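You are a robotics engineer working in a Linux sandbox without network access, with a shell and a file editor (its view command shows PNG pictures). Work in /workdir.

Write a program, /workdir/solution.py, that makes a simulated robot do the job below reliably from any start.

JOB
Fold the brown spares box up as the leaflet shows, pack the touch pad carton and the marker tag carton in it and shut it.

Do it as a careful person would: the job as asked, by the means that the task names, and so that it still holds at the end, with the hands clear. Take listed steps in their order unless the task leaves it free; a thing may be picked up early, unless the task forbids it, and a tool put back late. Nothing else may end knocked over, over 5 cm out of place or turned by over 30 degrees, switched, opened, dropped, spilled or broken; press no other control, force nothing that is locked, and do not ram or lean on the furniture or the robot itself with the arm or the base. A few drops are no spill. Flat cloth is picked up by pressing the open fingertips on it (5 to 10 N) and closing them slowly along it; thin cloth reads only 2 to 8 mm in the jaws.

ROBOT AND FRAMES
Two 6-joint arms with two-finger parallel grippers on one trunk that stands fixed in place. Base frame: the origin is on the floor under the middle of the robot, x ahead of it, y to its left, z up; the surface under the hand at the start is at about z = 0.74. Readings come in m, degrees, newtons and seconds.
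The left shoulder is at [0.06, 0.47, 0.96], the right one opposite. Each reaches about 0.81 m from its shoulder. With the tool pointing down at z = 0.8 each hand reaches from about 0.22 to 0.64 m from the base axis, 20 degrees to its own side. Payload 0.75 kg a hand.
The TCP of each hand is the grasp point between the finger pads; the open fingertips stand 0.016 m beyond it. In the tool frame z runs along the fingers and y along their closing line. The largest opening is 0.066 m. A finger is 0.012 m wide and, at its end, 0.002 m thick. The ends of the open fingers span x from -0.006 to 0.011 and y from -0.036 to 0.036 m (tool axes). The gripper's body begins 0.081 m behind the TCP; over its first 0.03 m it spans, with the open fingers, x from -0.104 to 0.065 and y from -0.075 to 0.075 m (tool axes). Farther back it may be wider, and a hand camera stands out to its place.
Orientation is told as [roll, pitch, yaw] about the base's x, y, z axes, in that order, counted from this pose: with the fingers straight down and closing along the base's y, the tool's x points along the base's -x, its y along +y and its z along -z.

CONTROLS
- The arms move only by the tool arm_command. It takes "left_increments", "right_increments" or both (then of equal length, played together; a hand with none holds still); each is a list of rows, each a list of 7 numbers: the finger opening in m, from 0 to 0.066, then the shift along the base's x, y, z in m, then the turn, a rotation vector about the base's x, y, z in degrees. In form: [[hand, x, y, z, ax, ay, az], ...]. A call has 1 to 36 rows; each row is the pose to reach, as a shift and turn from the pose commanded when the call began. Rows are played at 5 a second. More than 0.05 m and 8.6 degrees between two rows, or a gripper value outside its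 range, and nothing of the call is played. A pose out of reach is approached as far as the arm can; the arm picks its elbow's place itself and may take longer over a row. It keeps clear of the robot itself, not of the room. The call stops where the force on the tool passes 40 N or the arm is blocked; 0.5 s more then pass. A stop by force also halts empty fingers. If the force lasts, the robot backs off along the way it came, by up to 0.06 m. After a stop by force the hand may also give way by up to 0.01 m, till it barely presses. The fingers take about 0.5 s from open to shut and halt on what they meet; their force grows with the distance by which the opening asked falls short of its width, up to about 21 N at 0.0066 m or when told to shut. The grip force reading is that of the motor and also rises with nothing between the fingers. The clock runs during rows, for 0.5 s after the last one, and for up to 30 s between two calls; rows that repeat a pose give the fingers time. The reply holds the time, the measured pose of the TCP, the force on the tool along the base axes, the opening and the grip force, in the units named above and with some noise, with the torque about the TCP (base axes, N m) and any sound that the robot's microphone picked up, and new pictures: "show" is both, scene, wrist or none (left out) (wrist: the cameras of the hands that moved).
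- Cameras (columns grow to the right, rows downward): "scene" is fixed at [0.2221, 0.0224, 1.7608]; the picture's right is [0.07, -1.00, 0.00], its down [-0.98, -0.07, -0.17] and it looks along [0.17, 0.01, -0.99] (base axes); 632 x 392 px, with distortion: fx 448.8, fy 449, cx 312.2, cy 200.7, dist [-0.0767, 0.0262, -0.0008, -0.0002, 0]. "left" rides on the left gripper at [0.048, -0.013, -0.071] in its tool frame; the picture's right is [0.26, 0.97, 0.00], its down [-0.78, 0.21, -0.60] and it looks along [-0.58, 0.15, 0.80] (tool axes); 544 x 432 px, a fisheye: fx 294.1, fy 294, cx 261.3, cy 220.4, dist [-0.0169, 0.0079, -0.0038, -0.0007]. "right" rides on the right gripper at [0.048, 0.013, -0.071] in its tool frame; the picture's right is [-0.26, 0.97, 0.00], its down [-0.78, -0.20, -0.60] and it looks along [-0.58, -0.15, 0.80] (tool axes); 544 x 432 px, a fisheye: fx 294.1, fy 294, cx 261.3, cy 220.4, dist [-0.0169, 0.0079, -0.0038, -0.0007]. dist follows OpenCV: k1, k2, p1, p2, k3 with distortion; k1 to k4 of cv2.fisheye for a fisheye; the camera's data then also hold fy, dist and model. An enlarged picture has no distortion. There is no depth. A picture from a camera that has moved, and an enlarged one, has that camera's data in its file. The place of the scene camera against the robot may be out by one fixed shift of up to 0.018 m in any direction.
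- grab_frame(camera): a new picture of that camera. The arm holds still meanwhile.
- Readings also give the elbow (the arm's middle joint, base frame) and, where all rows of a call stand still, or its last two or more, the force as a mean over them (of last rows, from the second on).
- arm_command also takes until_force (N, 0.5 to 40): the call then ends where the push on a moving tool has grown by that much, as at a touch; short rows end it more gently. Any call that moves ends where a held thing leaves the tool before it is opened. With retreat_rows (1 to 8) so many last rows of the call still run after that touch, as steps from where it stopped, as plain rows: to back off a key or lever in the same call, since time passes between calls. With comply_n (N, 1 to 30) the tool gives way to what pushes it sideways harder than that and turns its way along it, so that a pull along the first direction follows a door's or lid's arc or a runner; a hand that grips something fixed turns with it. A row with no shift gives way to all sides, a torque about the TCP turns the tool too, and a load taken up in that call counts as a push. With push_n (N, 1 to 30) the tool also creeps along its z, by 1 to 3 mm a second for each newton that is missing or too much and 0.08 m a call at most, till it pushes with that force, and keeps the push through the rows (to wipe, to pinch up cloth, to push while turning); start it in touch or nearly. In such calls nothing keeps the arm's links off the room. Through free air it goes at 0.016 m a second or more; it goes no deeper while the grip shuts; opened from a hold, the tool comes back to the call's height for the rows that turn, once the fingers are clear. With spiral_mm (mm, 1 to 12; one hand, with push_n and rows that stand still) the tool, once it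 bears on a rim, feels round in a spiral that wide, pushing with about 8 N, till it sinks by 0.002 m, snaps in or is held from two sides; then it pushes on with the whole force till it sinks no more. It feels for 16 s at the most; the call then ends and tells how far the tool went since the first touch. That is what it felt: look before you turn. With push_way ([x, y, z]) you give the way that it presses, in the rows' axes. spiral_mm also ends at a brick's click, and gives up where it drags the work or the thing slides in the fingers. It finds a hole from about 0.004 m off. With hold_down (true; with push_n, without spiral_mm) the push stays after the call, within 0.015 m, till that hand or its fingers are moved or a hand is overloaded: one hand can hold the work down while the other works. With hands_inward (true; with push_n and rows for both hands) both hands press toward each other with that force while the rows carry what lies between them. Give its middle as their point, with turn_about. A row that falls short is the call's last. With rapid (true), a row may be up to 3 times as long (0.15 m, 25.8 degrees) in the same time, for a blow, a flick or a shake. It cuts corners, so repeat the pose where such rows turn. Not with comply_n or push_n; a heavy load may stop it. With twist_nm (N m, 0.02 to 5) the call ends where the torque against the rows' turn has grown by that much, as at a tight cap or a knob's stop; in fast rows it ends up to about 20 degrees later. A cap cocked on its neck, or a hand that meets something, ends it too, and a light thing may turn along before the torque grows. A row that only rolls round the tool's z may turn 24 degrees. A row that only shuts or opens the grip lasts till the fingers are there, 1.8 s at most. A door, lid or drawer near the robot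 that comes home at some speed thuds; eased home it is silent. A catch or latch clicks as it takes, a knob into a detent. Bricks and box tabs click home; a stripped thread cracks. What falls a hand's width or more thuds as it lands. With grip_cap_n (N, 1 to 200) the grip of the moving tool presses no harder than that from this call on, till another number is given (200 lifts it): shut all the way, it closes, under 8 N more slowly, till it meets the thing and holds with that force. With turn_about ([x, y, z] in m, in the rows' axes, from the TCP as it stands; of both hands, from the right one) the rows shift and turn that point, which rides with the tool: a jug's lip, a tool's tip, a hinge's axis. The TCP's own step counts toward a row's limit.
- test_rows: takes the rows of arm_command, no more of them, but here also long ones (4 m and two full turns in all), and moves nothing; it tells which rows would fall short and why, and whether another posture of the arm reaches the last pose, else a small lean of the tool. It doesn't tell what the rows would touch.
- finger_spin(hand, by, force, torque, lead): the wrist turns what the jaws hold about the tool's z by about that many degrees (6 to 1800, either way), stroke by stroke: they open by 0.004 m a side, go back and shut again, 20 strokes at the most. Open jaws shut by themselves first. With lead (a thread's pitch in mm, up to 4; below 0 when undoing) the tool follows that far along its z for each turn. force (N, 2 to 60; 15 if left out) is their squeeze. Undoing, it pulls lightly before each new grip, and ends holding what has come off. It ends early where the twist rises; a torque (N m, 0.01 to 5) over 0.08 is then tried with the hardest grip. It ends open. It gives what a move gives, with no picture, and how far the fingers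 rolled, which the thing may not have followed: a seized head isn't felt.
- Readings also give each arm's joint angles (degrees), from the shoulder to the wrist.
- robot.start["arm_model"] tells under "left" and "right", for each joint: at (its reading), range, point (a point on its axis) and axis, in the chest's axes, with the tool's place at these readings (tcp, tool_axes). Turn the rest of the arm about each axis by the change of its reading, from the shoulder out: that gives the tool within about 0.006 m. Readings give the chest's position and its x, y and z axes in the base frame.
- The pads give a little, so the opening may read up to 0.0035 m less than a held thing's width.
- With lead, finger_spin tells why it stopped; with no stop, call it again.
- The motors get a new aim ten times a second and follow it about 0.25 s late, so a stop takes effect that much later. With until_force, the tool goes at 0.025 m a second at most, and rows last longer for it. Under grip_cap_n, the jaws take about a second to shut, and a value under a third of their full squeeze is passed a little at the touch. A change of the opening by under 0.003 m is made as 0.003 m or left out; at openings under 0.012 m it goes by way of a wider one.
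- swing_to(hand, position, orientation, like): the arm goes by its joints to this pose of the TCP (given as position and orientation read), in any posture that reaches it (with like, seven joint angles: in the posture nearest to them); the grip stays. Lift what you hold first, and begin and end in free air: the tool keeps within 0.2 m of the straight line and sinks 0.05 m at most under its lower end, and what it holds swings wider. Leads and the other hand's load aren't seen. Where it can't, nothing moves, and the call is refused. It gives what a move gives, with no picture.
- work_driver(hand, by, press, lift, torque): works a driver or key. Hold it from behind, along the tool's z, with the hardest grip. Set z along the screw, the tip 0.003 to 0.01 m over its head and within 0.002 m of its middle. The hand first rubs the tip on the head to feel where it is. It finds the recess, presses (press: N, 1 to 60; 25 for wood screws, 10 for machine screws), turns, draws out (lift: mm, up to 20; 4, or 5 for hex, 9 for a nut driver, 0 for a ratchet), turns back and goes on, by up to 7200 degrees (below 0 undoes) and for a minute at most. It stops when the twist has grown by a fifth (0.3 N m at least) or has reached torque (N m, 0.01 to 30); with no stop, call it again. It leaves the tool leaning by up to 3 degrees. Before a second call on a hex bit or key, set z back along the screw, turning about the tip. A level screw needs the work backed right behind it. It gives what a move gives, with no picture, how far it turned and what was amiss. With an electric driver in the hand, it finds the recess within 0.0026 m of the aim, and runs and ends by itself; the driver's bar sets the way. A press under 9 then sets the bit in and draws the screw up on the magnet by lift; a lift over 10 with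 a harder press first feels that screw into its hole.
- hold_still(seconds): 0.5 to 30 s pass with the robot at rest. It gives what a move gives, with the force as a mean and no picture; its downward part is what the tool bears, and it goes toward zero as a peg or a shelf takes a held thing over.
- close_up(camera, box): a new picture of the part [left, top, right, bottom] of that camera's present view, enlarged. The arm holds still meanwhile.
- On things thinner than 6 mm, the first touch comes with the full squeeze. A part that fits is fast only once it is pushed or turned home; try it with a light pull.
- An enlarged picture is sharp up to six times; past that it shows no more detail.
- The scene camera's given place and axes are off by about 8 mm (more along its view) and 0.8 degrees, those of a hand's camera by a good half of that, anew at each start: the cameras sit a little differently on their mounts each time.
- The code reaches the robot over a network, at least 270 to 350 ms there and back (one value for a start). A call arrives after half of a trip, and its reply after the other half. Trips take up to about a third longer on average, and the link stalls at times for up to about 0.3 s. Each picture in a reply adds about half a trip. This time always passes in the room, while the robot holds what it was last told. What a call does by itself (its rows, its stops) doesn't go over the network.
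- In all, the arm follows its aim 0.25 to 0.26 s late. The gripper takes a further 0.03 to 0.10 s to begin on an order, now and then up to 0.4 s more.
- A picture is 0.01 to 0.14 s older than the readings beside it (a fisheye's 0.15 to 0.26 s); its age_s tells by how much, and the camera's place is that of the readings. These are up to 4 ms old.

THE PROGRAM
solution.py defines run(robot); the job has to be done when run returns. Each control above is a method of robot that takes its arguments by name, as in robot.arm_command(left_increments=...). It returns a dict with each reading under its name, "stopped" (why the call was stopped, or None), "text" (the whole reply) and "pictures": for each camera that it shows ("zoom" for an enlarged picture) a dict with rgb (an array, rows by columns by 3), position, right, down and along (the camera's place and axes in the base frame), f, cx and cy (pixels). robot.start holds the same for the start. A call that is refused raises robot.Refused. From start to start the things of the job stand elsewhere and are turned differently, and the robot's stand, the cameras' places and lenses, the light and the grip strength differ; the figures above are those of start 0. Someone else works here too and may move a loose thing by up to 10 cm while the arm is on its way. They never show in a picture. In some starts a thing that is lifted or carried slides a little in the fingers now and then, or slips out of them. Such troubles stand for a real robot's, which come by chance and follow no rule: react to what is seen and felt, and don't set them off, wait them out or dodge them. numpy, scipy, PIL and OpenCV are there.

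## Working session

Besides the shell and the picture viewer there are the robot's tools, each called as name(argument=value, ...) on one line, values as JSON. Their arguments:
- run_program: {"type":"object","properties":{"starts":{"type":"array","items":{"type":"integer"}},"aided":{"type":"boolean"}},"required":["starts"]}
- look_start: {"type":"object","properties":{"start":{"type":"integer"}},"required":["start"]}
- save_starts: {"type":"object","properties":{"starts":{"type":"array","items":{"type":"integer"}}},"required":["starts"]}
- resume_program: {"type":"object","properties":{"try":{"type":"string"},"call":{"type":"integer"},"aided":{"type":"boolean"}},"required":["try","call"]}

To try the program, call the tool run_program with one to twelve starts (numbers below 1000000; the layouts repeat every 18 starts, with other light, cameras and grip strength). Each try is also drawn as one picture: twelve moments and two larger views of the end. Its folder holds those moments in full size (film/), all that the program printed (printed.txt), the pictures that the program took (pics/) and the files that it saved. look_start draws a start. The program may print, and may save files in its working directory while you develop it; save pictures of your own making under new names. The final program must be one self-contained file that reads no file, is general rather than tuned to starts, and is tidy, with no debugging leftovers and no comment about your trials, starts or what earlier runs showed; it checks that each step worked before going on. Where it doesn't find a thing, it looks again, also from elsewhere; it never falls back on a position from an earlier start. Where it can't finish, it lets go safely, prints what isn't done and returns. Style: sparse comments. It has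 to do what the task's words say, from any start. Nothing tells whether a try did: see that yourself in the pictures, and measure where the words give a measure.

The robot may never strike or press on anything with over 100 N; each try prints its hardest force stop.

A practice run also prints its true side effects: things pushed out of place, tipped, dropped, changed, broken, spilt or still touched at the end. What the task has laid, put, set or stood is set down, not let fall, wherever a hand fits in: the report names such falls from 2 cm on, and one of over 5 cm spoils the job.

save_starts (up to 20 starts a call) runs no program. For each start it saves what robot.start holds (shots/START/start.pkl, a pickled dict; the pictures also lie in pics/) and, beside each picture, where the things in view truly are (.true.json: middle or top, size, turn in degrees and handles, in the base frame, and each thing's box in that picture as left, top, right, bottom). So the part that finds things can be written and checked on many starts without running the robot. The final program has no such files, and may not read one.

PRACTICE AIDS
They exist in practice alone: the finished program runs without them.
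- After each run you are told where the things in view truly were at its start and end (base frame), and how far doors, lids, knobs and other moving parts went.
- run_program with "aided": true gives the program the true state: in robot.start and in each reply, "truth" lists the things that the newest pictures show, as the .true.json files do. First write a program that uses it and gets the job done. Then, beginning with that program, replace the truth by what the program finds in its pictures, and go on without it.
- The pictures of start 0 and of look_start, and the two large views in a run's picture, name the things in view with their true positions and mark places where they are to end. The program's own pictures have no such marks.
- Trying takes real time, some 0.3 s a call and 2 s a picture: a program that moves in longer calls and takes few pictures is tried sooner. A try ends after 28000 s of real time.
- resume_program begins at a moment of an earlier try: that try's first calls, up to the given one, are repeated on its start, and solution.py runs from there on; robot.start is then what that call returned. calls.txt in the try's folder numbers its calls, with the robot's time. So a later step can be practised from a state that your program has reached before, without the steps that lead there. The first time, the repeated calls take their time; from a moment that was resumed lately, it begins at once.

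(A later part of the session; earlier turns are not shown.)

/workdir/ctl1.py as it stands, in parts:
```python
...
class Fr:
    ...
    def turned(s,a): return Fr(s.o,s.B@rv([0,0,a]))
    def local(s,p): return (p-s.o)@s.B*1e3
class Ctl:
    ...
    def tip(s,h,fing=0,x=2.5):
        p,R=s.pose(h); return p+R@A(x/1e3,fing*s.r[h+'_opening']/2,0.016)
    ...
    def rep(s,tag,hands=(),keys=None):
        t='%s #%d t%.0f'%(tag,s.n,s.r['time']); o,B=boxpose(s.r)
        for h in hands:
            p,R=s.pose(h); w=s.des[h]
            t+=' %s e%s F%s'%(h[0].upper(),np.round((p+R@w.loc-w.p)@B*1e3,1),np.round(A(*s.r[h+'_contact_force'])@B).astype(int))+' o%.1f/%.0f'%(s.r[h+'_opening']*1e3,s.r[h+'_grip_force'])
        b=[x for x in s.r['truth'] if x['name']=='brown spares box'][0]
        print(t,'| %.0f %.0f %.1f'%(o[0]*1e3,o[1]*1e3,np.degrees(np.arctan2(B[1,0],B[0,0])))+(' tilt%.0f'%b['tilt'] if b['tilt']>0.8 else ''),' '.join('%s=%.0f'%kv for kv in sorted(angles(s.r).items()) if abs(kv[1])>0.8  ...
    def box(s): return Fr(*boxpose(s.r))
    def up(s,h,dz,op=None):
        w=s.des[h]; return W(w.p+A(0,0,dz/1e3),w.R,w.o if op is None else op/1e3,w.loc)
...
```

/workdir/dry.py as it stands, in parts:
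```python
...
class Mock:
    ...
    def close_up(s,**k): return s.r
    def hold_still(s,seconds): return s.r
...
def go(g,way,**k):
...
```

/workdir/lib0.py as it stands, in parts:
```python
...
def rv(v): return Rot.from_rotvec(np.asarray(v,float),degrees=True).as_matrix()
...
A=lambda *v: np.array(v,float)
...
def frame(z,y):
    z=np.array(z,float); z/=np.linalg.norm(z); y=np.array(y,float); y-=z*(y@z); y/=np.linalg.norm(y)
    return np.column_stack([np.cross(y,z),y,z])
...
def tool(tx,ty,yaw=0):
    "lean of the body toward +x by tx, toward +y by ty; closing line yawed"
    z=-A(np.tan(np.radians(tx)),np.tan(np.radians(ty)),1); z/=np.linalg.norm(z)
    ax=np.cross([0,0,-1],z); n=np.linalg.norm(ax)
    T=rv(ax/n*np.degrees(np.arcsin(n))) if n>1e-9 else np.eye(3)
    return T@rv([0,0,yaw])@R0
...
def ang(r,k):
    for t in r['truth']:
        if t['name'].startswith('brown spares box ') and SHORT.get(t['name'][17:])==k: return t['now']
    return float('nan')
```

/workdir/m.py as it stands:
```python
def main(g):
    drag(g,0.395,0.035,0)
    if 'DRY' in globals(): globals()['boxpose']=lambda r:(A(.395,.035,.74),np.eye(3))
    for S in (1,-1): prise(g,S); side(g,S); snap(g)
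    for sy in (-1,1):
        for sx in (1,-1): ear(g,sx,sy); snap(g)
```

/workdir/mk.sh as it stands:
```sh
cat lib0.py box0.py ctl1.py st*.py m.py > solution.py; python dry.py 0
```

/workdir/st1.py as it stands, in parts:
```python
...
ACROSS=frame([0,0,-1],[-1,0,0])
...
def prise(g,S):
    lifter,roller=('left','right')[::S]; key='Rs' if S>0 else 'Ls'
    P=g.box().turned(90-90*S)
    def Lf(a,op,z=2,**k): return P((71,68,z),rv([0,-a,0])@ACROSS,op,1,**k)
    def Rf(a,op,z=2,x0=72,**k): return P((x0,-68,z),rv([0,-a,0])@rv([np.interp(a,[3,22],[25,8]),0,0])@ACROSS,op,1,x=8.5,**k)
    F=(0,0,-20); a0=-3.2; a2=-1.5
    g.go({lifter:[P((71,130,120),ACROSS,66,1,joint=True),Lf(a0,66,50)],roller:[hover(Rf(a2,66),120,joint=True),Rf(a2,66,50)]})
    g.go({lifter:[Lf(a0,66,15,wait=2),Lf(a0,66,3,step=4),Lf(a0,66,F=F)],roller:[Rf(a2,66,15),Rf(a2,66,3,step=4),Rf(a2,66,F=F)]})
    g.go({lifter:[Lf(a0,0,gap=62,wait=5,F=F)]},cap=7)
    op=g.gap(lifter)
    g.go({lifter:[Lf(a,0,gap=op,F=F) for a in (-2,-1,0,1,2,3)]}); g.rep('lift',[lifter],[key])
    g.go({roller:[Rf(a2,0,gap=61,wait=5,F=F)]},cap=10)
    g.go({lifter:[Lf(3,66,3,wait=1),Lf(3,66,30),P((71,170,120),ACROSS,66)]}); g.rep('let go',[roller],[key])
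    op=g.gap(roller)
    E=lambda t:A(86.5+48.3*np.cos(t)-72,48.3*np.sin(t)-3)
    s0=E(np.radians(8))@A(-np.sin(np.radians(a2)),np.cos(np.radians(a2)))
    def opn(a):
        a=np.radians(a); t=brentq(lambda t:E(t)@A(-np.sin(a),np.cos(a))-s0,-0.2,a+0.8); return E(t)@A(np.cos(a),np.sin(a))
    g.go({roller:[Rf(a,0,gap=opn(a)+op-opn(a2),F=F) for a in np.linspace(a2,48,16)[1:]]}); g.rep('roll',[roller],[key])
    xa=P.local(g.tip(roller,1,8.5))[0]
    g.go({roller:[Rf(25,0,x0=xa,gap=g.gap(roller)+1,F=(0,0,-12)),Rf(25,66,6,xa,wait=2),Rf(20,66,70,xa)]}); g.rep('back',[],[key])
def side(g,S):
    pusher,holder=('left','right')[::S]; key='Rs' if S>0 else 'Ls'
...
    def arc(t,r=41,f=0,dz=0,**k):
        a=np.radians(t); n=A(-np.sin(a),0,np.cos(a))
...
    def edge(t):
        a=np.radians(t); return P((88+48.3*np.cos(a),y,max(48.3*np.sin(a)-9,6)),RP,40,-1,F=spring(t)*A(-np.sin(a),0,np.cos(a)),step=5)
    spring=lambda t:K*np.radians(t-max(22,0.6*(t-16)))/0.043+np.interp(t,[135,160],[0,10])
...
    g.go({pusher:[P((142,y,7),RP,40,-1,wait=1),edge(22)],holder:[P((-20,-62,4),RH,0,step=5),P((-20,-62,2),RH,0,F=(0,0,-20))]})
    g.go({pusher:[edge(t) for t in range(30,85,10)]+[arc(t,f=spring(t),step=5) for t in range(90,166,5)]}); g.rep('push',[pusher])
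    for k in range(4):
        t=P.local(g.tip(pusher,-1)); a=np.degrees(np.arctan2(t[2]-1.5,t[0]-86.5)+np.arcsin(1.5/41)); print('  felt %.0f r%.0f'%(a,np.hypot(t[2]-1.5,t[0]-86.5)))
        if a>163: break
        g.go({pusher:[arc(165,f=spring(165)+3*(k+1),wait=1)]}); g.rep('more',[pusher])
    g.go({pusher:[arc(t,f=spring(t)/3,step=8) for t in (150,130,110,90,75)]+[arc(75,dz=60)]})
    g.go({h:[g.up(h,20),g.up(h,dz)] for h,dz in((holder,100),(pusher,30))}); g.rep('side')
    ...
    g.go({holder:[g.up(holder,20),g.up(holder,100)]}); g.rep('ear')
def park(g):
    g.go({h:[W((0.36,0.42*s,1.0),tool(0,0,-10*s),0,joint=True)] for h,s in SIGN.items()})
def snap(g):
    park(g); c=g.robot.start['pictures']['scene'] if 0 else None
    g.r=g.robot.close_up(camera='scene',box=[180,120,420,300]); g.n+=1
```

run_program(starts=[0], aided=true)

```text
start 0: the program crashed; ended at 67 s after 21 calls; force stops 0; side effects: none; picture: runs/022_start0/film.png
truly, at the start (base frame, m): brown spares box middle [0.353, 0.09, 0.741], turned 7.0 degrees; touch pad carton middle [0.399, -0.21, 0.749], turned 90.0 degrees; brown spares box inside top [0.353, 0.092, 0.743], turned 7.0 degrees; marker tag carton middle [0.566, -0.256, 0.749], turned 21.0 degrees; tennis ball middle [0.31, -0.326, 0.777], turned -84.0 degrees; brown spares box inner wall middle [0.374, -0.079, 0.741], turned to 0.0 degrees (shut 90.0, open 0.0); brown spares box wall top middle [0.371, -0.052, 0.741], turned to -0.0 degrees (shut 90.0, open 0.0); small black dish middle [0.31, -0.326, 0.75], turned -84.0 degrees; brown spares box front wall middle [0.368, -0.025, 0.741], turned to -0.0 degrees (shut 90.0, open 0.0); brown spares box left front ear middle [0.258, -0.04, 0.741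], turned to -0.0 degrees (shut 90.0, open 0.0); brown spares box right front ear middle [0.477, -0.013, 0.741], turned to -0.0 degrees (shut 90.0, open 0.0); brown spares box left side middle [0.243, 0.076, 0.741], turned to 0.0 degrees (shut 90.0, open 0.0); brown spares box left back ear middle [0.229, 0.19, 0.741], turned to 0.0 degrees (shut 90.0, open 0.0); brown spares box back wall middle [0.339, 0.205, 0.741], turned to -0.0 degrees (shut 90.0, open 0.0); brown spares box right side middle [0.463, 0.104, 0.741], turned to 0.0 degrees (shut 90.0, open 0.0); brown spares box right back ear middle [0.448, 0.218, 0.741], turned to 0.0 degrees (shut 90.0, open 0.0)
truly, at the end (base frame, m): brown spares box middle [0.395, 0.039, 0.742], turned 0.0 degrees; touch pad carton middle [0.399, -0.21, 0.749], turned 90.0 degrees; brown spares box inside top [0.395, 0.041, 0.743], turned 0.0 degrees; marker tag carton middle [0.566, -0.256, 0.749], turned 21.0 degrees; tennis ball middle [0.31, -0.326, 0.777], turned -84.0 degrees; brown spares box lid flap middle [0.394, 0.372, 0.742], turned to 0.5 degrees (shut 90.0, open 0.0); small black dish middle [0.31, -0.326, 0.75], turned -84.0 degrees; brown spares box lid middle [0.394, 0.266, 0.741], turned to 0.0 degrees (shut 90.0, open 0.0); brown spares box left lid wing middle [0.294, 0.269, 0.742], turned to 0.3 degrees (shut 90.0, open 0.0); brown spares box right lid wing middle [0.495, 0.269, 0.742], turned to 0.2 degrees (shut 90.0, open 0.0); brown spares box back wall middle [0.395, 0.155, 0.742], turned to -0.0 degrees (shut 90.0, open 0.0); brown spares box left back ear middle [0.284, 0.154, 0.742], turned to 0.1 degrees (shut 90.0, open 0.0); brown spares box inner wall middle [0.395, -0.131, 0.742], turned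 to -0.0 degrees (shut 90.0, open 0.0); brown spares box right back ear middle [0.504, 0.155, 0.748], turned to 0.1 degrees (shut 90.0, open 0.0); brown spares box wall top middle [0.395, -0.104, 0.742], turned to -0.0 degrees (shut 90.0, open 0.0); brown spares box front wall middle [0.395, -0.076, 0.742], turned to 0.3 degrees (shut 90.0, open 0.0)
truly, parts that move: brown spares box inner wall turns from 90 (shut) to 0 (open) degrees: 0 at the start, 0 to 0 on the way, -0 at the end; brown spares box wall top turns from 90 (shut) to 0 (open) degrees: -0 at the start, -0 to -0 on the way, -0 at the end; brown spares box front wall turns from 90 (shut) to 0 (open) degrees: -0 at the start, -0 to 0.4 on the way, 0.3 at the end; brown spares box left front ear turns from 90 (shut) to 0 (open) degrees: -0 at the start, -0 to 0.2 on the way, 0.2 at the end; brown spares box right front ear turns from 90 (shut) to 0 (open) degrees: -0 at the start, -0 to 0.1 on the way, 0.1 at the end; brown spares box left side turns from 90 (shut) to 0 (open) degrees: 0 at the start, 0 to 0.1 on the way, 0.1 at the end; brown spares box left back ear turns from 90 (shut) to 0 (open) degrees: 0 at the start, 0 to 0.1 on the way, 0.1 at the end; brown spares box back wall turns from 90 (shut) to 0 (open) degrees: -0 at the start, -0 to 0.2 on the way, -0 at the end
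drag #4 t11 | 397 41 2.5 
drag #5 t15 | 399 37 1.2 
lift #10 t30 L e[ 3.7 -0.4  0.8] F[11 -8 16] o59.6/6 | 400 38 0.8 Rs=8
let go #12 t36 R e[ 0.7 -0.7 -0.3] F[ 6  1 16] o61.4/10 | 400 38 1.1 Rs=8
roll #13 t40 R e[ -3.5  -4.9 -14.3] F[ 2  1 12] o10.0/0 | 395 37 0.2 Rs=14
back #14 t43 | 395 39 0.3 Rs=13
push #17 t56 L e[-16.2  -0.6  -9.5] F[ 0  0 17] o38.4/0 | 396 40 0.2 Rs=15
  felt 180 r56
side #19 t62 | 395 39 0.2 Rs=15
Traceback (most recent call last):
  File "solution.py", line 220, in run
    main(g)
    ~~~~^^^
  File "solution.py", line 298, in main
    for S in (1,-1): prise(g,S); side(g,S); snap(g)
                     ~~~~~^^^^^
  File "solution.py", line 242, in prise
    g.go({lifter:[P((71,130,120),ACROSS,66,1,joint=True),Lf(a0,66,50)],roller:[hover(Rf(a2,66),120,joint=True),Rf(a2,66,50)]})
    ~~~~^^^^^^^^^^^^^^^^^^^^^^^^^^^^^^^^^^^^^^^^^^^^^^^^^^^^^^^^^^^^^^^^^^^^^^^^^^^^^^^^^^^^^^^^^^^^^^^^^^^^^^^^^^^^^^^^^^^^^^
  File "solution.py", line 173, in go
    ref=s.q(h); rows[h]=[]
  File "solution.py", line 138, in q
    def q(s,h): return ik(h,A(*s.r[h+'_position']),rpy2R(s.r[h+'_orientation']))
                               ~~~^^^^^^^^^^^^^^^
KeyError: 'right_position'
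```

```bash
cd /workdir && python - <<'E'
s=open('st1.py').read()
s=s.replace("x0=72,**k","x0=81,**k").replace("Rf(a2,66","Rf(a2,58").replace("gap=61,wait=5,F=F)]},cap=10)","gap=53,wait=5,F=F)]},cap=8)").replace("np.cos(t)-72","np.cos(t)-81").replace("np.linspace(a2,48,16)","np.linspace(a2,50,24)")
s=s.replace("Rf(25,66,6,xa,wait=2),Rf(20,66,70,xa)","Rf(25,62,6,xa,wait=2),Rf(20,62,70,xa)")
s=s.replace("park(g); c=g.robot.start['pictures']['scene'] if 0 else None\n    g.r=g.robot.close_up(camera='scene',box=[180,120,420,300]); g.n+=1","park(g); z=g.robot.close_up(camera='scene',box=[140,120,420,300]); g.n+=1; g.r=g.robot.hold_still(seconds=0.5); g.n+=1; g.rep('snap')")
s=s.replace("g.rep('back',[],[key])","g.rep('back',[],[key])\n    if ang(g.r,key)<16: raise SystemExit")
open('st1.py','w').write(s)
E
sh mk.sh
```

```text
dry ok 64 calls
```

run_program(starts=[0], aided=true)

```text
start 0: the program ran to its end; ended at 233 s after 78 calls; force stops 0; side effects: none; picture: runs/023_start0/film.png
truly, at the start (base frame, m): brown spares box middle [0.353, 0.09, 0.741], turned 7.0 degrees; touch pad carton middle [0.399, -0.21, 0.749], turned 90.0 degrees; brown spares box inside top [0.353, 0.092, 0.743], turned 7.0 degrees; marker tag carton middle [0.566, -0.256, 0.749], turned 21.0 degrees; tennis ball middle [0.31, -0.326, 0.777], turned -84.0 degrees; brown spares box inner wall middle [0.374, -0.079, 0.741], turned to 0.0 degrees (shut 90.0, open 0.0); brown spares box wall top middle [0.371, -0.052, 0.741], turned to -0.0 degrees (shut 90.0, open 0.0); small black dish middle [0.31, -0.326, 0.75], turned -84.0 degrees; brown spares box front wall middle [0.368, -0.025, 0.741], turned to -0.0 degrees (shut 90.0, open 0.0); brown spares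 box left front ear middle [0.258, -0.04, 0.741], turned to -0.0 degrees (shut 90.0, open 0.0); brown spares box right front ear middle [0.477, -0.013, 0.741], turned to -0.0 degrees (shut 90.0, open 0.0); brown spares box left side middle [0.243, 0.076, 0.741], turned to 0.0 degrees (shut 90.0, open 0.0); brown spares box left back ear middle [0.229, 0.19, 0.741], turned to 0.0 degrees (shut 90.0, open 0.0); brown spares box back wall middle [0.339, 0.205, 0.741], turned to -0.0 degrees (shut 90.0, open 0.0); brown spares box right side middle [0.463, 0.104, 0.741], turned to 0.0 degrees (shut 90.0, open 0.0); brown spares box right back ear middle [0.448, 0.218, 0.741], turned to 0.0 degrees (shut 90.0, open 0.0)
truly, at the end (base frame, m): brown spares box middle [0.424, 0.033, 0.742], turned 0.0 degrees; touch pad carton middle [0.399, -0.21, 0.749], turned 90.0 degrees; brown spares box inside top [0.424, 0.035, 0.743], turned 0.0 degrees; marker tag carton middle [0.566, -0.256, 0.749], turned 21.0 degrees; tennis ball middle [0.31, -0.326, 0.777], turned -84.0 degrees; brown spares box lid flap middle [0.422, 0.365, 0.742], turned to 0.4 degrees (shut 90.0, open 0.0); small black dish middle [0.31, -0.326, 0.75], turned -84.0 degrees; brown spares box left lid wing middle [0.322, 0.262, 0.742], turned to 0.3 degrees (shut 90.0, open 0.0); brown spares box lid middle [0.423, 0.259, 0.741], turned to 0.0 degrees (shut 90.0, open 0.0); brown spares box right lid wing middle [0.524, 0.263, 0.742], turned to 0.2 degrees (shut 90.0, open 0.0); brown spares box left back ear middle [0.336, 0.148, 0.766], turned to -6.4 degrees (shut 90.0, open 0.0); brown spares box back wall middle [0.423, 0.149, 0.742], turned to -0.0 degrees (shut 90.0, open 0.0); brown spares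 box inner wall middle [0.425, -0.137, 0.743], turned to 0.7 degrees (shut 90.0, open 0.0); brown spares box right back ear middle [0.532, 0.149, 0.752], turned to 0.2 degrees (shut 90.0, open 0.0); brown spares box wall top middle [0.425, -0.11, 0.742], turned to 0.0 degrees (shut 90.0, open 0.0); brown spares box left front ear middle [0.334, -0.084, 0.766], turned to -11.5 degrees (shut 90.0, open 0.0)
truly, parts that move: brown spares box inner wall turns from 90 (shut) to 0 (open) degrees: 0 at the start, 0 to 0.7 on the way, 0.7 at the end; brown spares box wall top turns from 90 (shut) to 0 (open) degrees: -0 at the start, -0 to -0 on the way, 0 at the end; brown spares box front wall turns from 90 (shut) to 0 (open) degrees: -0 at the start, -0 to 1 on the way, 0.7 at the end; brown spares box left front ear turns from 90 (shut) to 0 (open) degrees: -0 at the start, -78.9 to -0 on the way, -11.5 at the end; brown spares box right front ear turns from 90 (shut) to 0 (open) degrees: -0 at the start, -0 to -0 on the way, 0 at the end; brown spares box left side turns from 90 (shut) to 0 (open) degrees: 0 at the start, 0 to 161.6 on the way, 93.7 at the end; brown spares box left back ear turns from 90 (shut) to 0 (open) degrees: 0 at the start, -78.9 to 0.3 on the way, -6.4 at the end; brown spares box back wall turns from 90 (shut) to 0 (open) degrees: -0 at the start, -0 to 0.3 on the way, -0 at the end
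drag #4 t11 | 398 42 2.8 
drag #5 t15 | 400 37 1.0 
lift #10 t31 L e[4.9 0.8 0.6] F[12 -9 15] o57.2/6 | 400 37 0.7 Rs=8
let go #12 t36 R e[ 0.5  0.5 -0.4] F[-7 -6 16] o50.0/8 | 400 37 1.1 Rs=8
roll #13 t41 R e[ 4.6 -0.7  1.1] F[ 3  4 20] o44.6/8 | 399 37 1.0 Rs=56
back #14 t45 | 399 38 1.0 Rs=26
push #17 t58 L e[-16.1  -0.9  -9.7] F[ 1  0 16] o38.8/0 | 398 39 1.6 Rs=26
  felt 180 r56
side #19 t63 | 397 37 1.4 Rs=26
snap #22 t70 | 397 37 1.4 
lift #26 t84 R e[-6.9  0.3 -0. ] F[-11 -15  23] o54.2/6 | 397 36 1.4 Ls=7
let go #28 t89 L e[ 0.1 -0.2  1.3] F[-5  8 24] o54.8/8 | 398 37 1.8 Ls=7
roll #29 t94 L e[-4.   1.2  0.5] F[-9  9 20] o45.0/8 | 399 36 1.9 Ls=57
back #30 t98 | 403 34 2.4 Ls=26
push #33 t111 R e[-2.3  2.3  9.8] F[-14 -13  26] o42.0/4 | 404 34 2.3 LB=-33 LF=-33 Ls=149 Rs=26
  felt 151 r42
more #34 t112 R e[0.8 1.7 2.5] F[-9 -4 21] o41.0/2 | 404 34 2.3 LB=-78 LF=-78 Ls=161 Rs=26
  felt 162 r42
more #35 t114 R e[1.2 1.7 2.2] F[-8 -4 23] o41.2/2 | 404 34 2.3 LB=-79 LF=-79 Ls=161 Rs=26
  felt 162 r42
more #36 t115 R e[1.2 1.8 2. ] F[-10  -5  27] o41.0/2 | 404 34 2.3 LB=-79 LF=-79 Ls=161 Rs=26
  felt 163 r42
more #37 t116 R e[1.3 1.9 1.8] F[-11  -6  29] o41.2/2 | 404 34 2.2 LB=-79 LF=-79 Ls=162 Rs=26
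side #39 t122 | 403 35 2.4 LB=-43 LF=-43 Ls=93 Rs=26
snap #42 t129 | 403 35 2.4 LB=-43 LF=-43
swept #45 t140 R e[0.  0.  0.9] F[-14 -11   2] o66.0/0 | 403 34 2.3 Ls=93 Rs=26
pinch #46 t144 R e[-0.5  0.3 -0.9] F[-14 -11   3] o16.8/0 | 403 34 2.3 Ls=93 Rs=26
ear #48 t150 | 402 36 2.4 LB=-43 LF=-43 Ls=93 Rs=26
snap #51 t155 | 402 36 2.2 LB=-43 LF=-43
swept #54 t166 R e[-4.   2.   0.3] F[ -8 -10   3] o65.6/0 | 411 38 3.9 LF=-2 Ls=129 Rs=26
pinch #55 t170 R e[0.7 2.1 1.2] F[10 12 -5] o17.0/0 | 411 38 3.9 LF=-3 Ls=110 Rs=26
ear #57 t176 | 411 38 5.8 LB=-43 LF=-12 Ls=94 Rs=26
snap #60 t181 | 411 38 5.9 LB=-43 LF=-12
swept #63 t192 L e[ 0.3 -0.8  0.6] F[-9  9  2] o66.0/0 | 411 38 5.7 Ls=94 Rs=25
pinch #64 t196 L e[ 0.8 -0.6 -0.8] F[-2  1  2] o17.0/0 | 411 38 5.8 Ls=94 Rs=25
ear #66 t202 | 411 38 5.7 LB=-43 LF=-12 Ls=94 Rs=25
snap #69 t207 | 411 38 5.8 LB=-43 LF=-12
swept #72 t218 L e[-3.7 -1.8  0.2] F[-6  7  3] o65.8/0 | 424 30 3.7 Ls=128 Rs=25
pinch #73 t222 L e[ 0.2 -0.9  0.7] F[  6 -10  -5] o17.2/0 | 424 30 3.7 LB=-2 Ls=108 Rs=25
ear #75 t228 | 424 33 0.3 LB=-6 LF=-12 Ls=94 Rs=25
snap #78 t233 | 424 33 0.3 LB=-6 LF=-12
```

```bash
cd /workdir && sed -n 12,17p runs/023_start0/calls.txt | cut -c1-150; python - <<'E'
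s=open('st1.py').read()
i=s.index('def side'); j=s.index('def ear')
t='''def side(g,S,test=False):
    pusher,holder=('left','right')[::S]; key='Rs' if S>0 else 'Ls'
    P=g.box().turned(90-90*S); RH=tool(-15,-22,20); y=35; RP=rv([-14,0,0])@ACROSS
    def arc(t,f=0,dz=0,**k):
        a=np.radians(t); n=A(-np.sin(a),0,np.cos(a)); r=np.interp(t,[90,130],[32,41])
        return P(A(86.5+r*np.cos(a),y,1.5+r*np.sin(a)+dz)-1.5*n,RP,40,-1,F=f*n,**k)
    def edge(t):
        a=np.radians(t); return P((86+48.3*np.cos(a),y,np.interp(t,[25,45,80],[6,13,27])),RP,40,-1,F=(-min(t/8,5),0,1),step=5)
    spring=lambda t:K*np.radians(t-0.6*(t-16))/0.043+np.interp(t,[135,160],[0,13])
    g.go({holder:[P((-20,-62,70),RH,0,joint=True),P((-20,-62,15),RH,0)],pusher:[P((142,y+60,100),RP,40,-1,joint=True),P((142,y,30),RP,40,-1)]},cap=200)
    g.go({pusher:[P((142,y,6),RP,40,-1,wait=1),edge(25)],holder:[P((-20,-62,4),RH,0,step=5),P((-20,-62,2),RH,0,F=(0,0,-20))]}); g.rep('touch',[pusher],[key])
    g.go({pusher:[edge(t) for t in (35,45)]}); g.rep('45',[pusher],[key])
    g.go({pusher:[edge(t) for t in (55,65,80)]+[arc(90,f=spring(90),step=5)]}); g.rep('90',[pusher],[key])
    if test:
        for T in (0,0,5,25,60):
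            g.go({pusher:[arc(t,f=spring(t),step=8) for t in (60,90,105,120,130)]}); g.rep('130',[pusher],[key])
            for k in range(2 if T>30 else T>0): g.r=g.robot.hold_still(seconds=min(T,30)); g.rep(' held',[],[key])
            g.go({pusher:[arc(t,step=8) for t in (110,90,70,50)]}); g.rep('  rel %d'%T,[],[key])
        g.go({pusher:[arc(50,dz=40),P((60,y,70),RP,0),P((60,y,35),RP,0)]})
        for x,z in ((100,30),(110,22),(118,14),(122,7)):
            g.go({pusher:[P((x,y,z),RP,0,F=(3,0,-3),step=5)]}); g.rep('rev',[],[key])
            g.go({pusher:[P((60,y,35),RP,0,step=8)]}); g.rep('  rel',[],[key])
        return
    g.go({pusher:[arc(t,f=spring(t),step=5) for t in range(95,166,5)]}); g.rep('push',[pusher])
    for k in range(4):
        t=P.local(g.tip(pusher,-1)); a=np.degrees(np.arctan2(t[2]-1.5,t[0]-86.5)+np.arcsin(1.5/41)); print('  felt %.0f r%.0f'%(a,np.hypot(t[2]-1.5,t[0]-86.5)))
        if a>158: break
        g.go({pusher:[arc(165,f=spring(165)+3*(k+1),wait=1)]}); g.rep('more',[pusher])
    g.go({pusher:[arc(t,f=spring(t)/3,step=8) for t in (150,130,110,90,75)]+[arc(75,dz=60)]})
    g.go({h:[g.up(h,20),g.up(h,dz)] for h,dz in((holder,100),(pusher,30))}); g.rep('side')
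'''
open('st1.py','w').write(s[:i]+t+s[j:])
E
cat > m.py <<'E'
def main(g):
    if 'DRY' in globals(): globals()['boxpose']=lambda r:(A(.399,.038,.74),np.eye(3))
    side(g,1,True)
E
sh mk.sh
```

```text
12 35.9 s arm_command
13 41.4 s arm_command
14 44.7 s arm_command
15 48.8 s arm_command
16 50.9 s arm_command
17 57.6 s arm_command
dry ok 25 calls
```

resume_program(try="023_start0", call=14, aided=true)

```text
start 0: the program ran to its end; ended at 202 s after 29 calls; force stops 0; side effects: flat box is still touched; flat box right side is still touched; picture: runs/024_start0/film.png
truly, at the start (base frame, m): brown spares box middle [0.353, 0.09, 0.741], turned 7.0 degrees; touch pad carton middle [0.399, -0.21, 0.749], turned 90.0 degrees; brown spares box inside top [0.353, 0.092, 0.743], turned 7.0 degrees; marker tag carton middle [0.566, -0.256, 0.749], turned 21.0 degrees; tennis ball middle [0.31, -0.326, 0.777], turned -84.0 degrees; brown spares box inner wall middle [0.374, -0.079, 0.741], turned to 0.0 degrees (shut 90.0, open 0.0); brown spares box wall top middle [0.371, -0.052, 0.741], turned to -0.0 degrees (shut 90.0, open 0.0); small black dish middle [0.31, -0.326, 0.75], turned -84.0 degrees; brown spares box front wall middle [0.368, -0.025, 0.741], turned to -0.0 degrees (shut 90.0, open 0.0); brown spares box left front ear middle [0.258, -0.04, 0.741], turned to -0.0 degrees (shut 90.0, open 0.0); brown spares box right front ear middle [0.477, -0.013, 0.741], turned to -0.0 degrees (shut 90.0, open 0.0); brown spares box left side middle [0.243, 0.076, 0.741], turned to 0.0 degrees (shut 90.0, open 0.0); brown spares box left back ear middle [0.229, 0.19, 0.741], turned to 0.0 degrees (shut 90.0, open 0.0); brown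 spares box back wall middle [0.339, 0.205, 0.741], turned to -0.0 degrees (shut 90.0, open 0.0); brown spares box right side middle [0.463, 0.104, 0.741], turned to 0.0 degrees (shut 90.0, open 0.0); brown spares box right back ear middle [0.448, 0.218, 0.741], turned to 0.0 degrees (shut 90.0, open 0.0)
truly, at the end (base frame, m): brown spares box middle [0.387, 0.046, 0.741], turned 8.0 degrees; touch pad carton middle [0.399, -0.21, 0.749], turned 90.0 degrees; brown spares box inside top [0.387, 0.047, 0.743], turned 8.0 degrees; marker tag carton middle [0.566, -0.256, 0.749], turned 21.0 degrees; brown spares box right side middle [0.468, 0.057, 0.765], turned to 101.6 degrees (shut 90.0, open 0.0); brown spares box front wall middle [0.403, -0.069, 0.742], turned to 0.1 degrees (shut 90.0, open 0.0); brown spares box wall top middle [0.407, -0.096, 0.742], turned to -0.0 degrees (shut 90.0, open 0.0); brown spares box right back ear middle [0.452, 0.171, 0.765], turned to 0.2 degrees (shut 90.0, open 0.0); brown spares box left front ear middle [0.294, -0.086, 0.742], turned to 0.0 degrees (shut 90.0, open 0.0); brown spares box inner wall middle [0.41, -0.123, 0.742], turned to -0.0 degrees (shut 90.0, open 0.0); brown spares box left side middle [0.277, 0.031, 0.742], turned to 0.1 degrees (shut 90.0, open 0.0); brown spares box right front ear middle [0.484, -0.059, 0.765], turned to 0.0 degrees (shut 90.0, open 0.0); brown spares box back wall middle [0.371, 0.16, 0.741], turned to 0.0 degrees (shut 90.0, open 0.0); brown spares box left back ear middle [0.262, 0.145, 0.742], turned to 0.2 degrees (shut 90.0, open 0.0); brown spares box right lid wing middle [0.455, 0.287, 0.742], turned to 0.2 degrees (shut 90.0, open 0.0); brown spares box lid middle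 [0.356, 0.27, 0.742], turned to -0.0 degrees (shut 90.0, open 0.0)
truly, parts that move: brown spares box inner wall turns from 90 (shut) to 0 (open) degrees: 0 at the start, 0 to 0 on the way, -0 at the end; brown spares box wall top turns from 90 (shut) to 0 (open) degrees: -0 at the start, -0 to -0 on the way, -0 at the end; brown spares box front wall turns from 90 (shut) to 0 (open) degrees: -0 at the start, -0 to 0.1 on the way, 0.1 at the end; brown spares box left front ear turns from 90 (shut) to 0 (open) degrees: -0 at the start, -0 to -0 on the way, 0 at the end; brown spares box right front ear turns from 90 (shut) to 0 (open) degrees: -0 at the start, -0 to -0 on the way, 0 at the end; brown spares box left side turns from 90 (shut) to 0 (open) degrees: 0 at the start, 0 to 0.1 on the way, 0.1 at the end; brown spares box left back ear turns from 90 (shut) to 0 (open) degrees: 0 at the start, 0 to 0.2 on the way, 0.2 at the end; brown spares box back wall turns from 90 (shut) to 0 (open) degrees: -0 at the start, -0 to 0.2 on the way, 0 at the end
touch #4 t53 L e[-0.3 -2.2  3.5] F[ 17 -12  -4] o40.6/1 | 399 38 1.0 Rs=23
45 #5 t55 L e[ 4.1 -0.4  5.2] F[ 16 -10  -5] o41.2/2 | 398 38 1.4 Rs=34
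90 #6 t58 L e[9.9 5.8 3. ] F[ 16 -10  -2] o41.2/2 | 394 41 3.8 Rs=68
130 #7 t61 L e[4.8 1.7 0.5] F[12 -6  1] o40.8/2 | 394 41 3.9 Rs=113
  rel 0 #8 t63 | 394 41 3.8 Rs=57
130 #9 t66 L e[ 0.9  1.1 -2.4] F[ 14 -10  -2] o41.2/2 | 391 43 5.8 Rs=114
  rel 0 #10 t68 | 391 43 5.8 Rs=60
130 #11 t71 L e[-1.3 -0.9 -2.3] F[ 13 -11  -4] o41.2/2 | 390 44 6.1 Rs=117
 held #11 t77 | 390 44 6.3 Rs=117
  rel 5 #12 t79 | 390 44 6.3 Rs=68
130 #13 t82 L e[-2.1 -1.8 -3.5] F[ 14 -12  -4] o41.2/3 | 389 44 6.4 Rs=118
 held #13 t108 | 389 45 6.8 Rs=117
  rel 25 #14 t110 | 389 45 6.8 Rs=70
130 #15 t113 L e[-1.8 -1.1 -3.5] F[12 -9 -3] o41.0/2 | 389 45 6.9 Rs=118
 held #15 t144 | 388 45 7.1 Rs=115
 held #15 t175 | 388 45 7.2 Rs=114
  rel 60 #16 t177 | 388 45 7.2 Rs=70
rev #18 t182 | 388 45 7.2 Rs=38
  rel #19 t184 | 388 45 7.2 Rs=56
rev #20 t188 | 388 45 7.2 Rs=24
  rel #21 t190 | 388 45 7.2 Rs=44
rev #22 t193 | 388 45 7.2 Rs=10
  rel #23 t196 | 388 45 7.4 Rs=104
rev #24 t199 | 388 45 7.3 Rs=38
  rel #25 t202 | 387 46 7.9 Rs=101
```

```bash
cd /workdir
ls runs/023_start0/pics; cat mont.py; python -c "
import cv2,glob
f=sorted(glob.glob('runs/023_start0/pics/*zoom*.png')); print(f); im=cv2.imread(f[3]); print(im.shape)
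cv2.imwrite('v/a.png',im)"; cat $(ls runs/023_start0/pics/*zoom*.json | head -1) | cut -c1-600
```

```text
000_left.json
000_left.png
000_right.json
000_right.png
000_scene.json
000_scene.png
030_zoom.json
030_zoom.png
059_zoom.json
059_zoom.png
071_zoom.json
071_zoom.png
082_zoom.json
082_zoom.png
093_zoom.json
093_zoom.png
105_zoom.json
105_zoom.png
import sys,cv2,numpy as np
def mont(files,out,cols=2,scale=1.0,label=True):
    ims=[cv2.imread(f) if isinstance(f,str) else f for f in files]
    if label:
        for f,im in zip(files,ims):
            if isinstance(f,str): cv2.putText(im,f.split('/')[-1][:-4],(4,16),0,0.55,(0,255,255),2)
    h=max(i.shape[0] for i in ims); w=max(i.shape[1] for i in ims)
    rows=(len(ims)+cols-1)//cols
    M=np.zeros((rows*h,cols*w,3),np.uint8)
    for k,i in enumerate(ims):
        M[k//cols*h:k//cols*h+i.shape[0],k%cols*w:k%cols*w+i.shape[1]]=i
    if scale!=1: M=cv2.resize(M,None,fx=scale,fy=scale,interpolation=cv2.INTER_AREA if scale<1 else cv2.INTER_CUBIC)
    cv2.imwrite(out,M)
if __name__=='__main__':
    mont(sys.argv[4:],sys.argv[1],int(sys.argv[2]),float(sys.argv[3]))
['runs/023_start0/pics/030_zoom.png', 'runs/023_start0/pics/059_zoom.png', 'runs/023_start0/pics/071_zoom.png', 'runs/023_start0/pics/082_zoom.png', 'runs/023_start0/pics/093_zoom.png', 'runs/023_start0/pics/105_zoom.png']
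(389, 632, 3)
{"position": [0.2221, 0.0224, 1.7608], "right": [0.0743, -0.9972, 0.0], "down": [-0.9833, -0.0732, -0.1663], "along": [0.1659, 0.0124, -0.9861], "f": 958.1, "cx": 386.3, "cy": 174.2, "age_s": 0.053}
```

View /workdir/v/a.png

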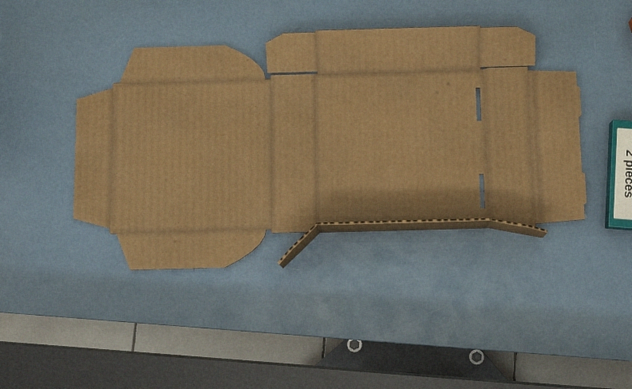

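```bash
cd /workdir && python - <<'E'
s=open('st1.py').read()
i=s.index('def side'); j=s.index('def park')
t='''def side(g,S,aim=148):
    pusher,holder=('left','right')[::S]; key='Rs' if S>0 else 'Ls'
    P=g.box().turned(90-90*S); RH=tool(-15,-26,0); y=22; RP=rv([-20,0,0])@ACROSS
    def arc(t,f=0,dz=0,**k):
        a=np.radians(t); n=A(-np.sin(a),0,np.cos(a)); r=np.interp(t,[90,125],[33,40])
        return P(A(86.5+r*np.cos(a),y,2.5+r*np.sin(a)+dz)-1.5*n,RP,40,-1,F=f*n,**k)
    def edge(t):
        a=np.radians(t); return P((86+48.3*np.cos(a),y,np.interp(t,[25,45,80],[6,15,30])),RP,40,-1,F=(-min(t/8,6),0,1),step=5)
    spring=lambda t:0.28*np.radians(t-0.6*(t-16))/0.04+np.interp(t,[135,150],[0,7])
    hold=lambda z,fx=0,fz=0,**k:P((-40,-35,z),RH,0,F=(fx,0,fz),**k)
    g.go({holder:[P((-40,-60,90),RH,0,joint=True),hold(15)],pusher:[P((142,y+60,100),RP,40,-1,joint=True),P((142,y,30),RP,40,-1)]},cap=200)
    g.go({pusher:[P((142,y,6),RP,40,-1,wait=1),edge(25)],holder:[hold(4,step=5),hold(2,0,-22)]})
    g.go({pusher:[edge(t) for t in (35,45,55,65,80)]+[arc(90,f=spring(90),step=5)],holder:[hold(2,3,-22),hold(2,4,-22)]}); g.rep('90',[pusher,holder],[key])
    g.go({pusher:[arc(t,f=spring(t),step=5) for t in np.linspace(95,aim,10)]}); g.rep('push',[pusher])
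    f=spring(aim)
    for k in range(3):
        t=P.local(g.tip(pusher,-1)); a=np.degrees(np.arctan2(t[2]-2.5,t[0]-86.5)+np.arcsin(1.5/40)); print('  felt %.0f r%.0f'%(a,np.hypot(t[2]-1.5,t[0]-86.5)))
        if a>aim-3: break
        f+=min(0.7*(aim-a),5); g.go({pusher:[arc(aim,f=f,wait=1)]}); g.rep('more',[pusher])
    g.r=g.robot.hold_still(seconds=5); g.n+=1
    g.go({pusher:[arc(t,f=spring(t)/4,step=8) for t in (130,110,90,75)]+[arc(75,dz=70)],holder:[hold(2,2,-22),hold(2,0,-22)]})
    g.go({holder:[hold(20),hold(110)]}); g.rep('side')
def ear(g,sx,sy,gap=27):
    pusher,holder=('left','right')[::sy]; key='LR'[sx>0]+'FB'[sy>0]
    P=g.box(); z=48; D=dict(depth=21); flat=frame([0,0,-1],[sy,0,0]); fing=-sx*sy
    R=rv([(-25 if sx>0 and sy<0 else -15)*sy,0,0])@flat; RH=rv([0,3*sx,0])@rv([22*sy,0,0])@flat
    def sweep(e,op=20,dz=0,r=32,**k):
        a=np.radians(e); d=A(-sx*np.sin(a),sy*np.cos(a),0); n=A(-sx*np.cos(a),-sy*np.sin(a),0)
        half=1.5+11*abs(np.sin(a))+9*max(np.cos(a),0)
        return P(A(88.5*sx,88.2*sy,z+dz)+r*d-half*n,R,op,fing,F=np.interp(e,[-30,150],[0,1.5])*n,**D,**k)
    hold=lambda z,op,**k:P(((86.5+0.05*z)*sx,-42*sy,z),RH,op,**k)
    g.go({holder:[hold(100,36,joint=True),hold(60,36)],pusher:[sweep(-35,0,dz=70,joint=True),sweep(-35,0,dz=35)]},cap=200)
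    g.go({holder:[hold(10,36,step=10),hold(10,0,wait=4),hold(7,0,F=(0,0,-14))],pusher:[sweep(-35,0)]}); g.rep('hold',[holder],[key,'Ls','Rs'])
    g.go({pusher:[sweep(e,np.interp(e,[10,55],[0,66]),step=7,jump=False) for e in range(-25,116,10)]}); g.rep('swept',[pusher],[key,'Ls','Rs'])
    g.go({pusher:[P(((90-23)*sx,62*sy,z),R,46,jump=False,step=5,**D),P(((90-gap/2)*sx,62*sy,z),R,gap,jump=False,step=2,wait=3,**D)]}); g.rep('pinch',[pusher],[key,'Ls','Rs'])
    g.r=g.robot.hold_still(seconds=4); g.n+=1
    g.go({pusher:[P((70*sx,62*sy,z),R,50,jump=False,step=4,**D),P((65*sx,72*sy,z),R,66,step=5,**D),P((62*sx,104*sy,z+5),R,66,step=8,**D),P((62*sx,104*sy,z+70),R,66,**D)]})
    g.go({holder:[hold(9,0),hold(9,30,wait=2),hold(110,30)]}); g.rep('ear')
'''
s=s[:i]+t+s[j:]
s=s.replace("; g.r=g.robot.hold_still(seconds=0.5); g.n+=1; g.rep('snap')","")
s=s.replace("F=F) for a in (-2,-1,0,1,2,3)]}); g.rep('lift',[lifter],[key])","F=F) for a in (-2,-1,0,1,2,3)]})").replace("; g.rep('let go',[roller],[key])","")
open('st1.py','w').write(s)
E
cat > m.py <<'E'
def main(g):
    if 'DRY' in globals(): globals()['boxpose']=lambda r:(A(.399,.038,.74),np.eye(3))
    side(g,1); prise(g,-1); side(g,-1); snap(g)
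    for sy in (-1,1):
        for sx in (1,-1): ear(g,sx,sy); snap(g)
E
sh mk.sh
```

```text
dry ok 51 calls  WARN ear 290 right [ 41.  64.  44.  22.  61. 124.]
```

resume_program(try="023_start0", call=14, aided=true)

```text
start 0: the program crashed; ended at 203 s after 47 calls; force stops 0; side effects: none; picture: runs/025_start0/film.png
truly, at the start (base frame, m): brown spares box middle [0.353, 0.09, 0.741], turned 7.0 degrees; touch pad carton middle [0.399, -0.21, 0.749], turned 90.0 degrees; brown spares box inside top [0.353, 0.092, 0.743], turned 7.0 degrees; marker tag carton middle [0.566, -0.256, 0.749], turned 21.0 degrees; tennis ball middle [0.31, -0.326, 0.777], turned -84.0 degrees; brown spares box inner wall middle [0.374, -0.079, 0.741], turned to 0.0 degrees (shut 90.0, open 0.0); brown spares box wall top middle [0.371, -0.052, 0.741], turned to -0.0 degrees (shut 90.0, open 0.0); small black dish middle [0.31, -0.326, 0.75], turned -84.0 degrees; brown spares box front wall middle [0.368, -0.025, 0.741], turned to -0.0 degrees (shut 90.0, open 0.0); brown spares box left front ear middle [0.258, -0.04, 0.741], turned to -0.0 degrees (shut 90.0, open 0.0); brown spares box right front ear middle [0.477, -0.013, 0.741], turned to -0.0 degrees (shut 90.0, open 0.0); brown spares box left side middle [0.243, 0.076, 0.741], turned to 0.0 degrees (shut 90.0, open 0.0); brown spares box left back ear middle [0.229, 0.19, 0.741], turned to 0.0 degrees (shut 90.0, open 0.0); brown spares box back wall middle [0.339, 0.205, 0.741], turned to -0.0 degrees (shut 90.0, open 0.0); brown spares box right side middle [0.463, 0.104, 0.741], turned to 0.0 degrees (shut 90.0, open 0.0); brown spares box right back ear middle [0.448, 0.218,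 0.741], turned to 0.0 degrees (shut 90.0, open 0.0)
truly, at the end (base frame, m): brown spares box middle [0.409, 0.036, 0.741], turned 4.0 degrees; touch pad carton middle [0.399, -0.21, 0.749], turned 90.0 degrees; brown spares box inside top [0.409, 0.037, 0.743], turned 4.0 degrees; marker tag carton middle [0.566, -0.256, 0.749], turned 21.0 degrees; tennis ball middle [0.31, -0.326, 0.777], turned -84.0 degrees; brown spares box lid flap middle [0.385, 0.367, 0.742], turned to 0.4 degrees (shut 90.0, open 0.0); small black dish middle [0.31, -0.326, 0.75], turned -84.0 degrees; brown spares box lid middle [0.393, 0.261, 0.742], turned to -0.1 degrees (shut 90.0, open 0.0); brown spares box left lid wing middle [0.292, 0.257, 0.742], turned to 0.3 degrees (shut 90.0, open 0.0); brown spares box right lid wing middle [0.493, 0.272, 0.742], turned to 0.2 degrees (shut 90.0, open 0.0); brown spares box left back ear middle [0.308, 0.144, 0.765], turned to -10.2 degrees (shut 90.0, open 0.0); brown spares box back wall middle [0.401, 0.151, 0.742], turned to 0.1 degrees (shut 90.0, open 0.0); brown spares box right back ear middle [0.503, 0.154, 0.765], turned to -32.8 degrees (shut 90.0, open 0.0); brown spares box inner wall middle [0.421, -0.134, 0.742], turned to -0.0 degrees (shut 90.0, open 0.0); brown spares box wall top middle [0.419, -0.107, 0.742], turned to -0.0 degrees (shut 90.0, open 0.0); brown spares box left front ear middle [0.356, -0.058, 0.768], turned to 88.0 degrees (shut 90.0, open 0.0)
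truly, parts that move: brown spares box inner wall turns from 90 (shut) to 0 (open) degrees: 0 at the start, 0 to 0 on the way, -0 at the end; brown spares box wall top turns from 90 (shut) to 0 (open) degrees: -0 at the start, -0 to -0 on the way, -0 at the end; brown spares box front wall turns from 90 (shut) to 0 (open) degrees: -0 at the start, -0 to 0.4 on the way, 0.1 at the end; brown spares box left front ear turns from 90 (shut) to 0 (open) degrees: -0 at the start, -25.4 to 150.5 on the way, 88 at the end; brown spares box right front ear turns from 90 (shut) to 0 (open) degrees: -0 at the start, -69 to 151.5 on the way, 88.4 at the end; brown spares box left side turns from 90 (shut) to 0 (open) degrees: 0 at the start, 0 to 145.4 on the way, 85.8 at the end; brown spares box left back ear turns from 90 (shut) to 0 (open) degrees: 0 at the start, -25.4 to 0.3 on the way, -10.2 at the end; brown spares box back wall turns from 90 (shut) to 0 (open) degrees: -0 at the start, -0 to 0.4 on the way, 0.1 at the end
RF=-23 Rs=145
  felt 146 r39
side #10 t73 | 396 36 1.5 RB=-33 RF=-33 Rs=90
roll #17 t98 L e[-3.6  0.9  1.1] F[-9 10 22] o44.8/8 | 399 34 2.0 Ls=56
back #18 t101 | 402 32 2.3 Ls=25
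90 #21 t112 R e[-3.7  2.2 -1.9] F[-12  -8   0] o40.8/2 L e[ 2.3 -0.8  2.7] F[-4  6 25] o0.0/15 | 404 31 2.9 Ls=82
push #22 t114 R e[-6.8  2.  -0.2] F[-15  -9  12] o41.8/4 | 404 31 3.0 LB=-5 LF=-5 Ls=138 RB=-33 RF=-33 Rs=90
  felt 141 r34
more #23 t116 R e[-5.7  2.  -1.8] F[-13  -5  11] o41.6/3 | 404 31 3.1 LB=-14 LF=-14 Ls=141 RB=-33 RF=-33 Rs=90
  felt 144 r34
more #24 t117 R e[-4.6  1.8 -2.5] F[-13  -3  13] o41.8/4 | 404 31 3.1 LB=-18 LF=-18 Ls=143 RB=-33 RF=-33 Rs=90
  felt 146 r35
side #27 t128 | 402 33 3.2 LB=-10 LF=-10 Ls=86 RB=-33 RF=-33 Rs=90
hold #31 t143 L e[ 1.  -1.3  2.9] F[-3  4 16] o2.0/21 | 404 33 3.2 Ls=85 RF=-32 Rs=87
swept #32 t148 R e[ 0.6 -0.8  0.9] F[-15 -11   3] o66.0/0 | 404 33 2.9 Ls=85 RF=118 Rs=87
pinch #33 t152 R e[ 0.3 -1.3 -0.8] F[-14 -11   4] o25.6/0 | 403 34 2.1 Ls=85 RF=151 Rs=87
ear #36 t163 | 403 34 2.1 LB=-10 LF=-10 Ls=85 RB=-33 RF=88 Rs=87
hold #40 t177 L e[ 0.3 -2.   2.3] F[-4  5 14] o2.0/21 | 405 32 1.9 LF=-10 Ls=86 Rs=87
swept #41 t182 R e[ 0.2 -1.7 -0.2] F[-7 -9  2] o65.6/0 | 409 36 4.2 LF=119 Ls=87 Rs=87
pinch #42 t186 R e[ 4.2 -1.1  1.2] F[10 10 -6] o27.0/1 | 409 36 4.2 LF=150 Ls=86 Rs=87
ear #45 t198 | 409 36 4.1 LB=-10 LF=88 Ls=86 RB=-33 RF=88 Rs=87
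Traceback (most recent call last):
  File "solution.py", line 220, in run
    main(g)
    ~~~~^^^
  File "solution.py", line 304, in main
    for sx in (1,-1): ear(g,sx,sy); snap(g)
                      ~~~^^^^^^^^^
  File "solution.py", line 289, in ear
    g.go({holder:[hold(100,36,joint=True),hold(60,36)],pusher:[sweep(-35,0,dz=70,joint=True),sweep(-35,0,dz=35)]},cap=200)
    ~~~~^^^^^^^^^^^^^^^^^^^^^^^^^^^^^^^^^^^^^^^^^^^^^^^^^^^^^^^^^^^^^^^^^^^^^^^^^^^^^^^^^^^^^^^^^^^^^^^^^^^^^^^^^^^^^^^^^^
  File "solution.py", line 171, in go
    seq,cur=s.plan(way); rows={}
            ~~~~~~^^^^^
  File "solution.py", line 159, in plan
    d[h]=(ik(h,cur[h].tcp(),cur[h].R),ik(h,t.tcp(),t.R)); assert d[h][1] is not None,('reach',h,t.p)
                                                                 ^^^^^^^^^^^^^^^^^^^
AssertionError: ('reach', 'right', array([0.5034, 0.0003, 0.8405]))
```

```bash
cd /workdir && head -c 700 runs/025_start0/printed.txt; awk '{printf "%s:%s:%s ",$1,$2,substr($4,1,3)}' runs/025_start0/calls.txt
```

```text
90 #5 t57 L e[ 4.  -1.5  4.9] F[ 15 -10  -3] o41.0/2 R e[0.2 0.9 1.5] F[-6 -6 30] o0.0/16 | 399 38 1.0 Rs=84
push #6 t60 L e[ 3.4 -2.1  3. ] F[12 -6 10] o42.0/4 | 399 38 1.0 RB=-9 RF=-9 Rs=140
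  felt 141 r39
more #7 t62 L e[ 0.5 -1.7  0.3] F[17 -9 11] o42.8/6 | 399 39 1.1 RB=-23 RF=-23 Rs=145
  felt 146 r39
side #10 t73 | 396 36 1.5 RB=-33 RF=-33 Rs=90
roll #17 t98 L e[-3.6  0.9  1.1] F[-9 10 22] o44.8/8 | 399 34 2.0 Ls=56
back #18 t101 | 402 32 2.3 Ls=25
90 #21 t112 R e[-3.7  2.2 -1.9] F[-12  -8   0] o40.8/2 L e[ 2.3 -0.8  2.7] F[-4  6 25] o0.0/15 | 404 31 2.9 Ls=82
push #22 t114 R e[-6.8  2.  -0.2] F[-15  -9  12] o41.8/4 | 404 31 3.0 LB=-5 LF=-5 Ls=138 RB=-33 RF=-33 Rs=90
  felt 141 r34
mo1:1.0:swi 2:2.1:swi 3:6.8:arm 4:11.3:arm 5:15.2:arm 6:16.9:arm 7:22.8:arm 8:25.5:arm 9:28.1:arm 10:30.7:arm 11:32.8:arm 12:35.9:arm 13:41.4:arm 14:44.7:arm 15:45.8:swi 16:46.9:swi 17:51.5:arm 18:53.8:arm 19:57.3:arm 20:60.2:arm 21:61.5:arm 22:67.3:hol 23:70.5:arm 24:72.8:arm 25:79.9:arm 26:82.6:arm 27:84.7:arm 28:86.7:arm 29:88.9:arm 30:91.9:arm 31:97.5:arm 32:100.9:arm 33:106.0:arm 34:108.2:arm 35:111.7:arm 36:114.5:arm 37:115.8:arm 38:117.1:arm 39:122.9:hol 40:126.2:arm 41:128.5:arm 42:133.8:arm 43:134.2:clo 44:139.5:arm 45:143.4:arm 46:147.9:arm 47:151.7:arm 48:156.6:hol 49:160.2:arm 50:163.3:arm 51:167.8:arm 52:168.1:clo 53:173.6:arm 54:177.4:arm 55:182.0:arm 56:185.8:arm 57:190.7:hol 58:194.4:arm 59:197.6:arm 60:202.3:arm 61:202.6:clo 
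```

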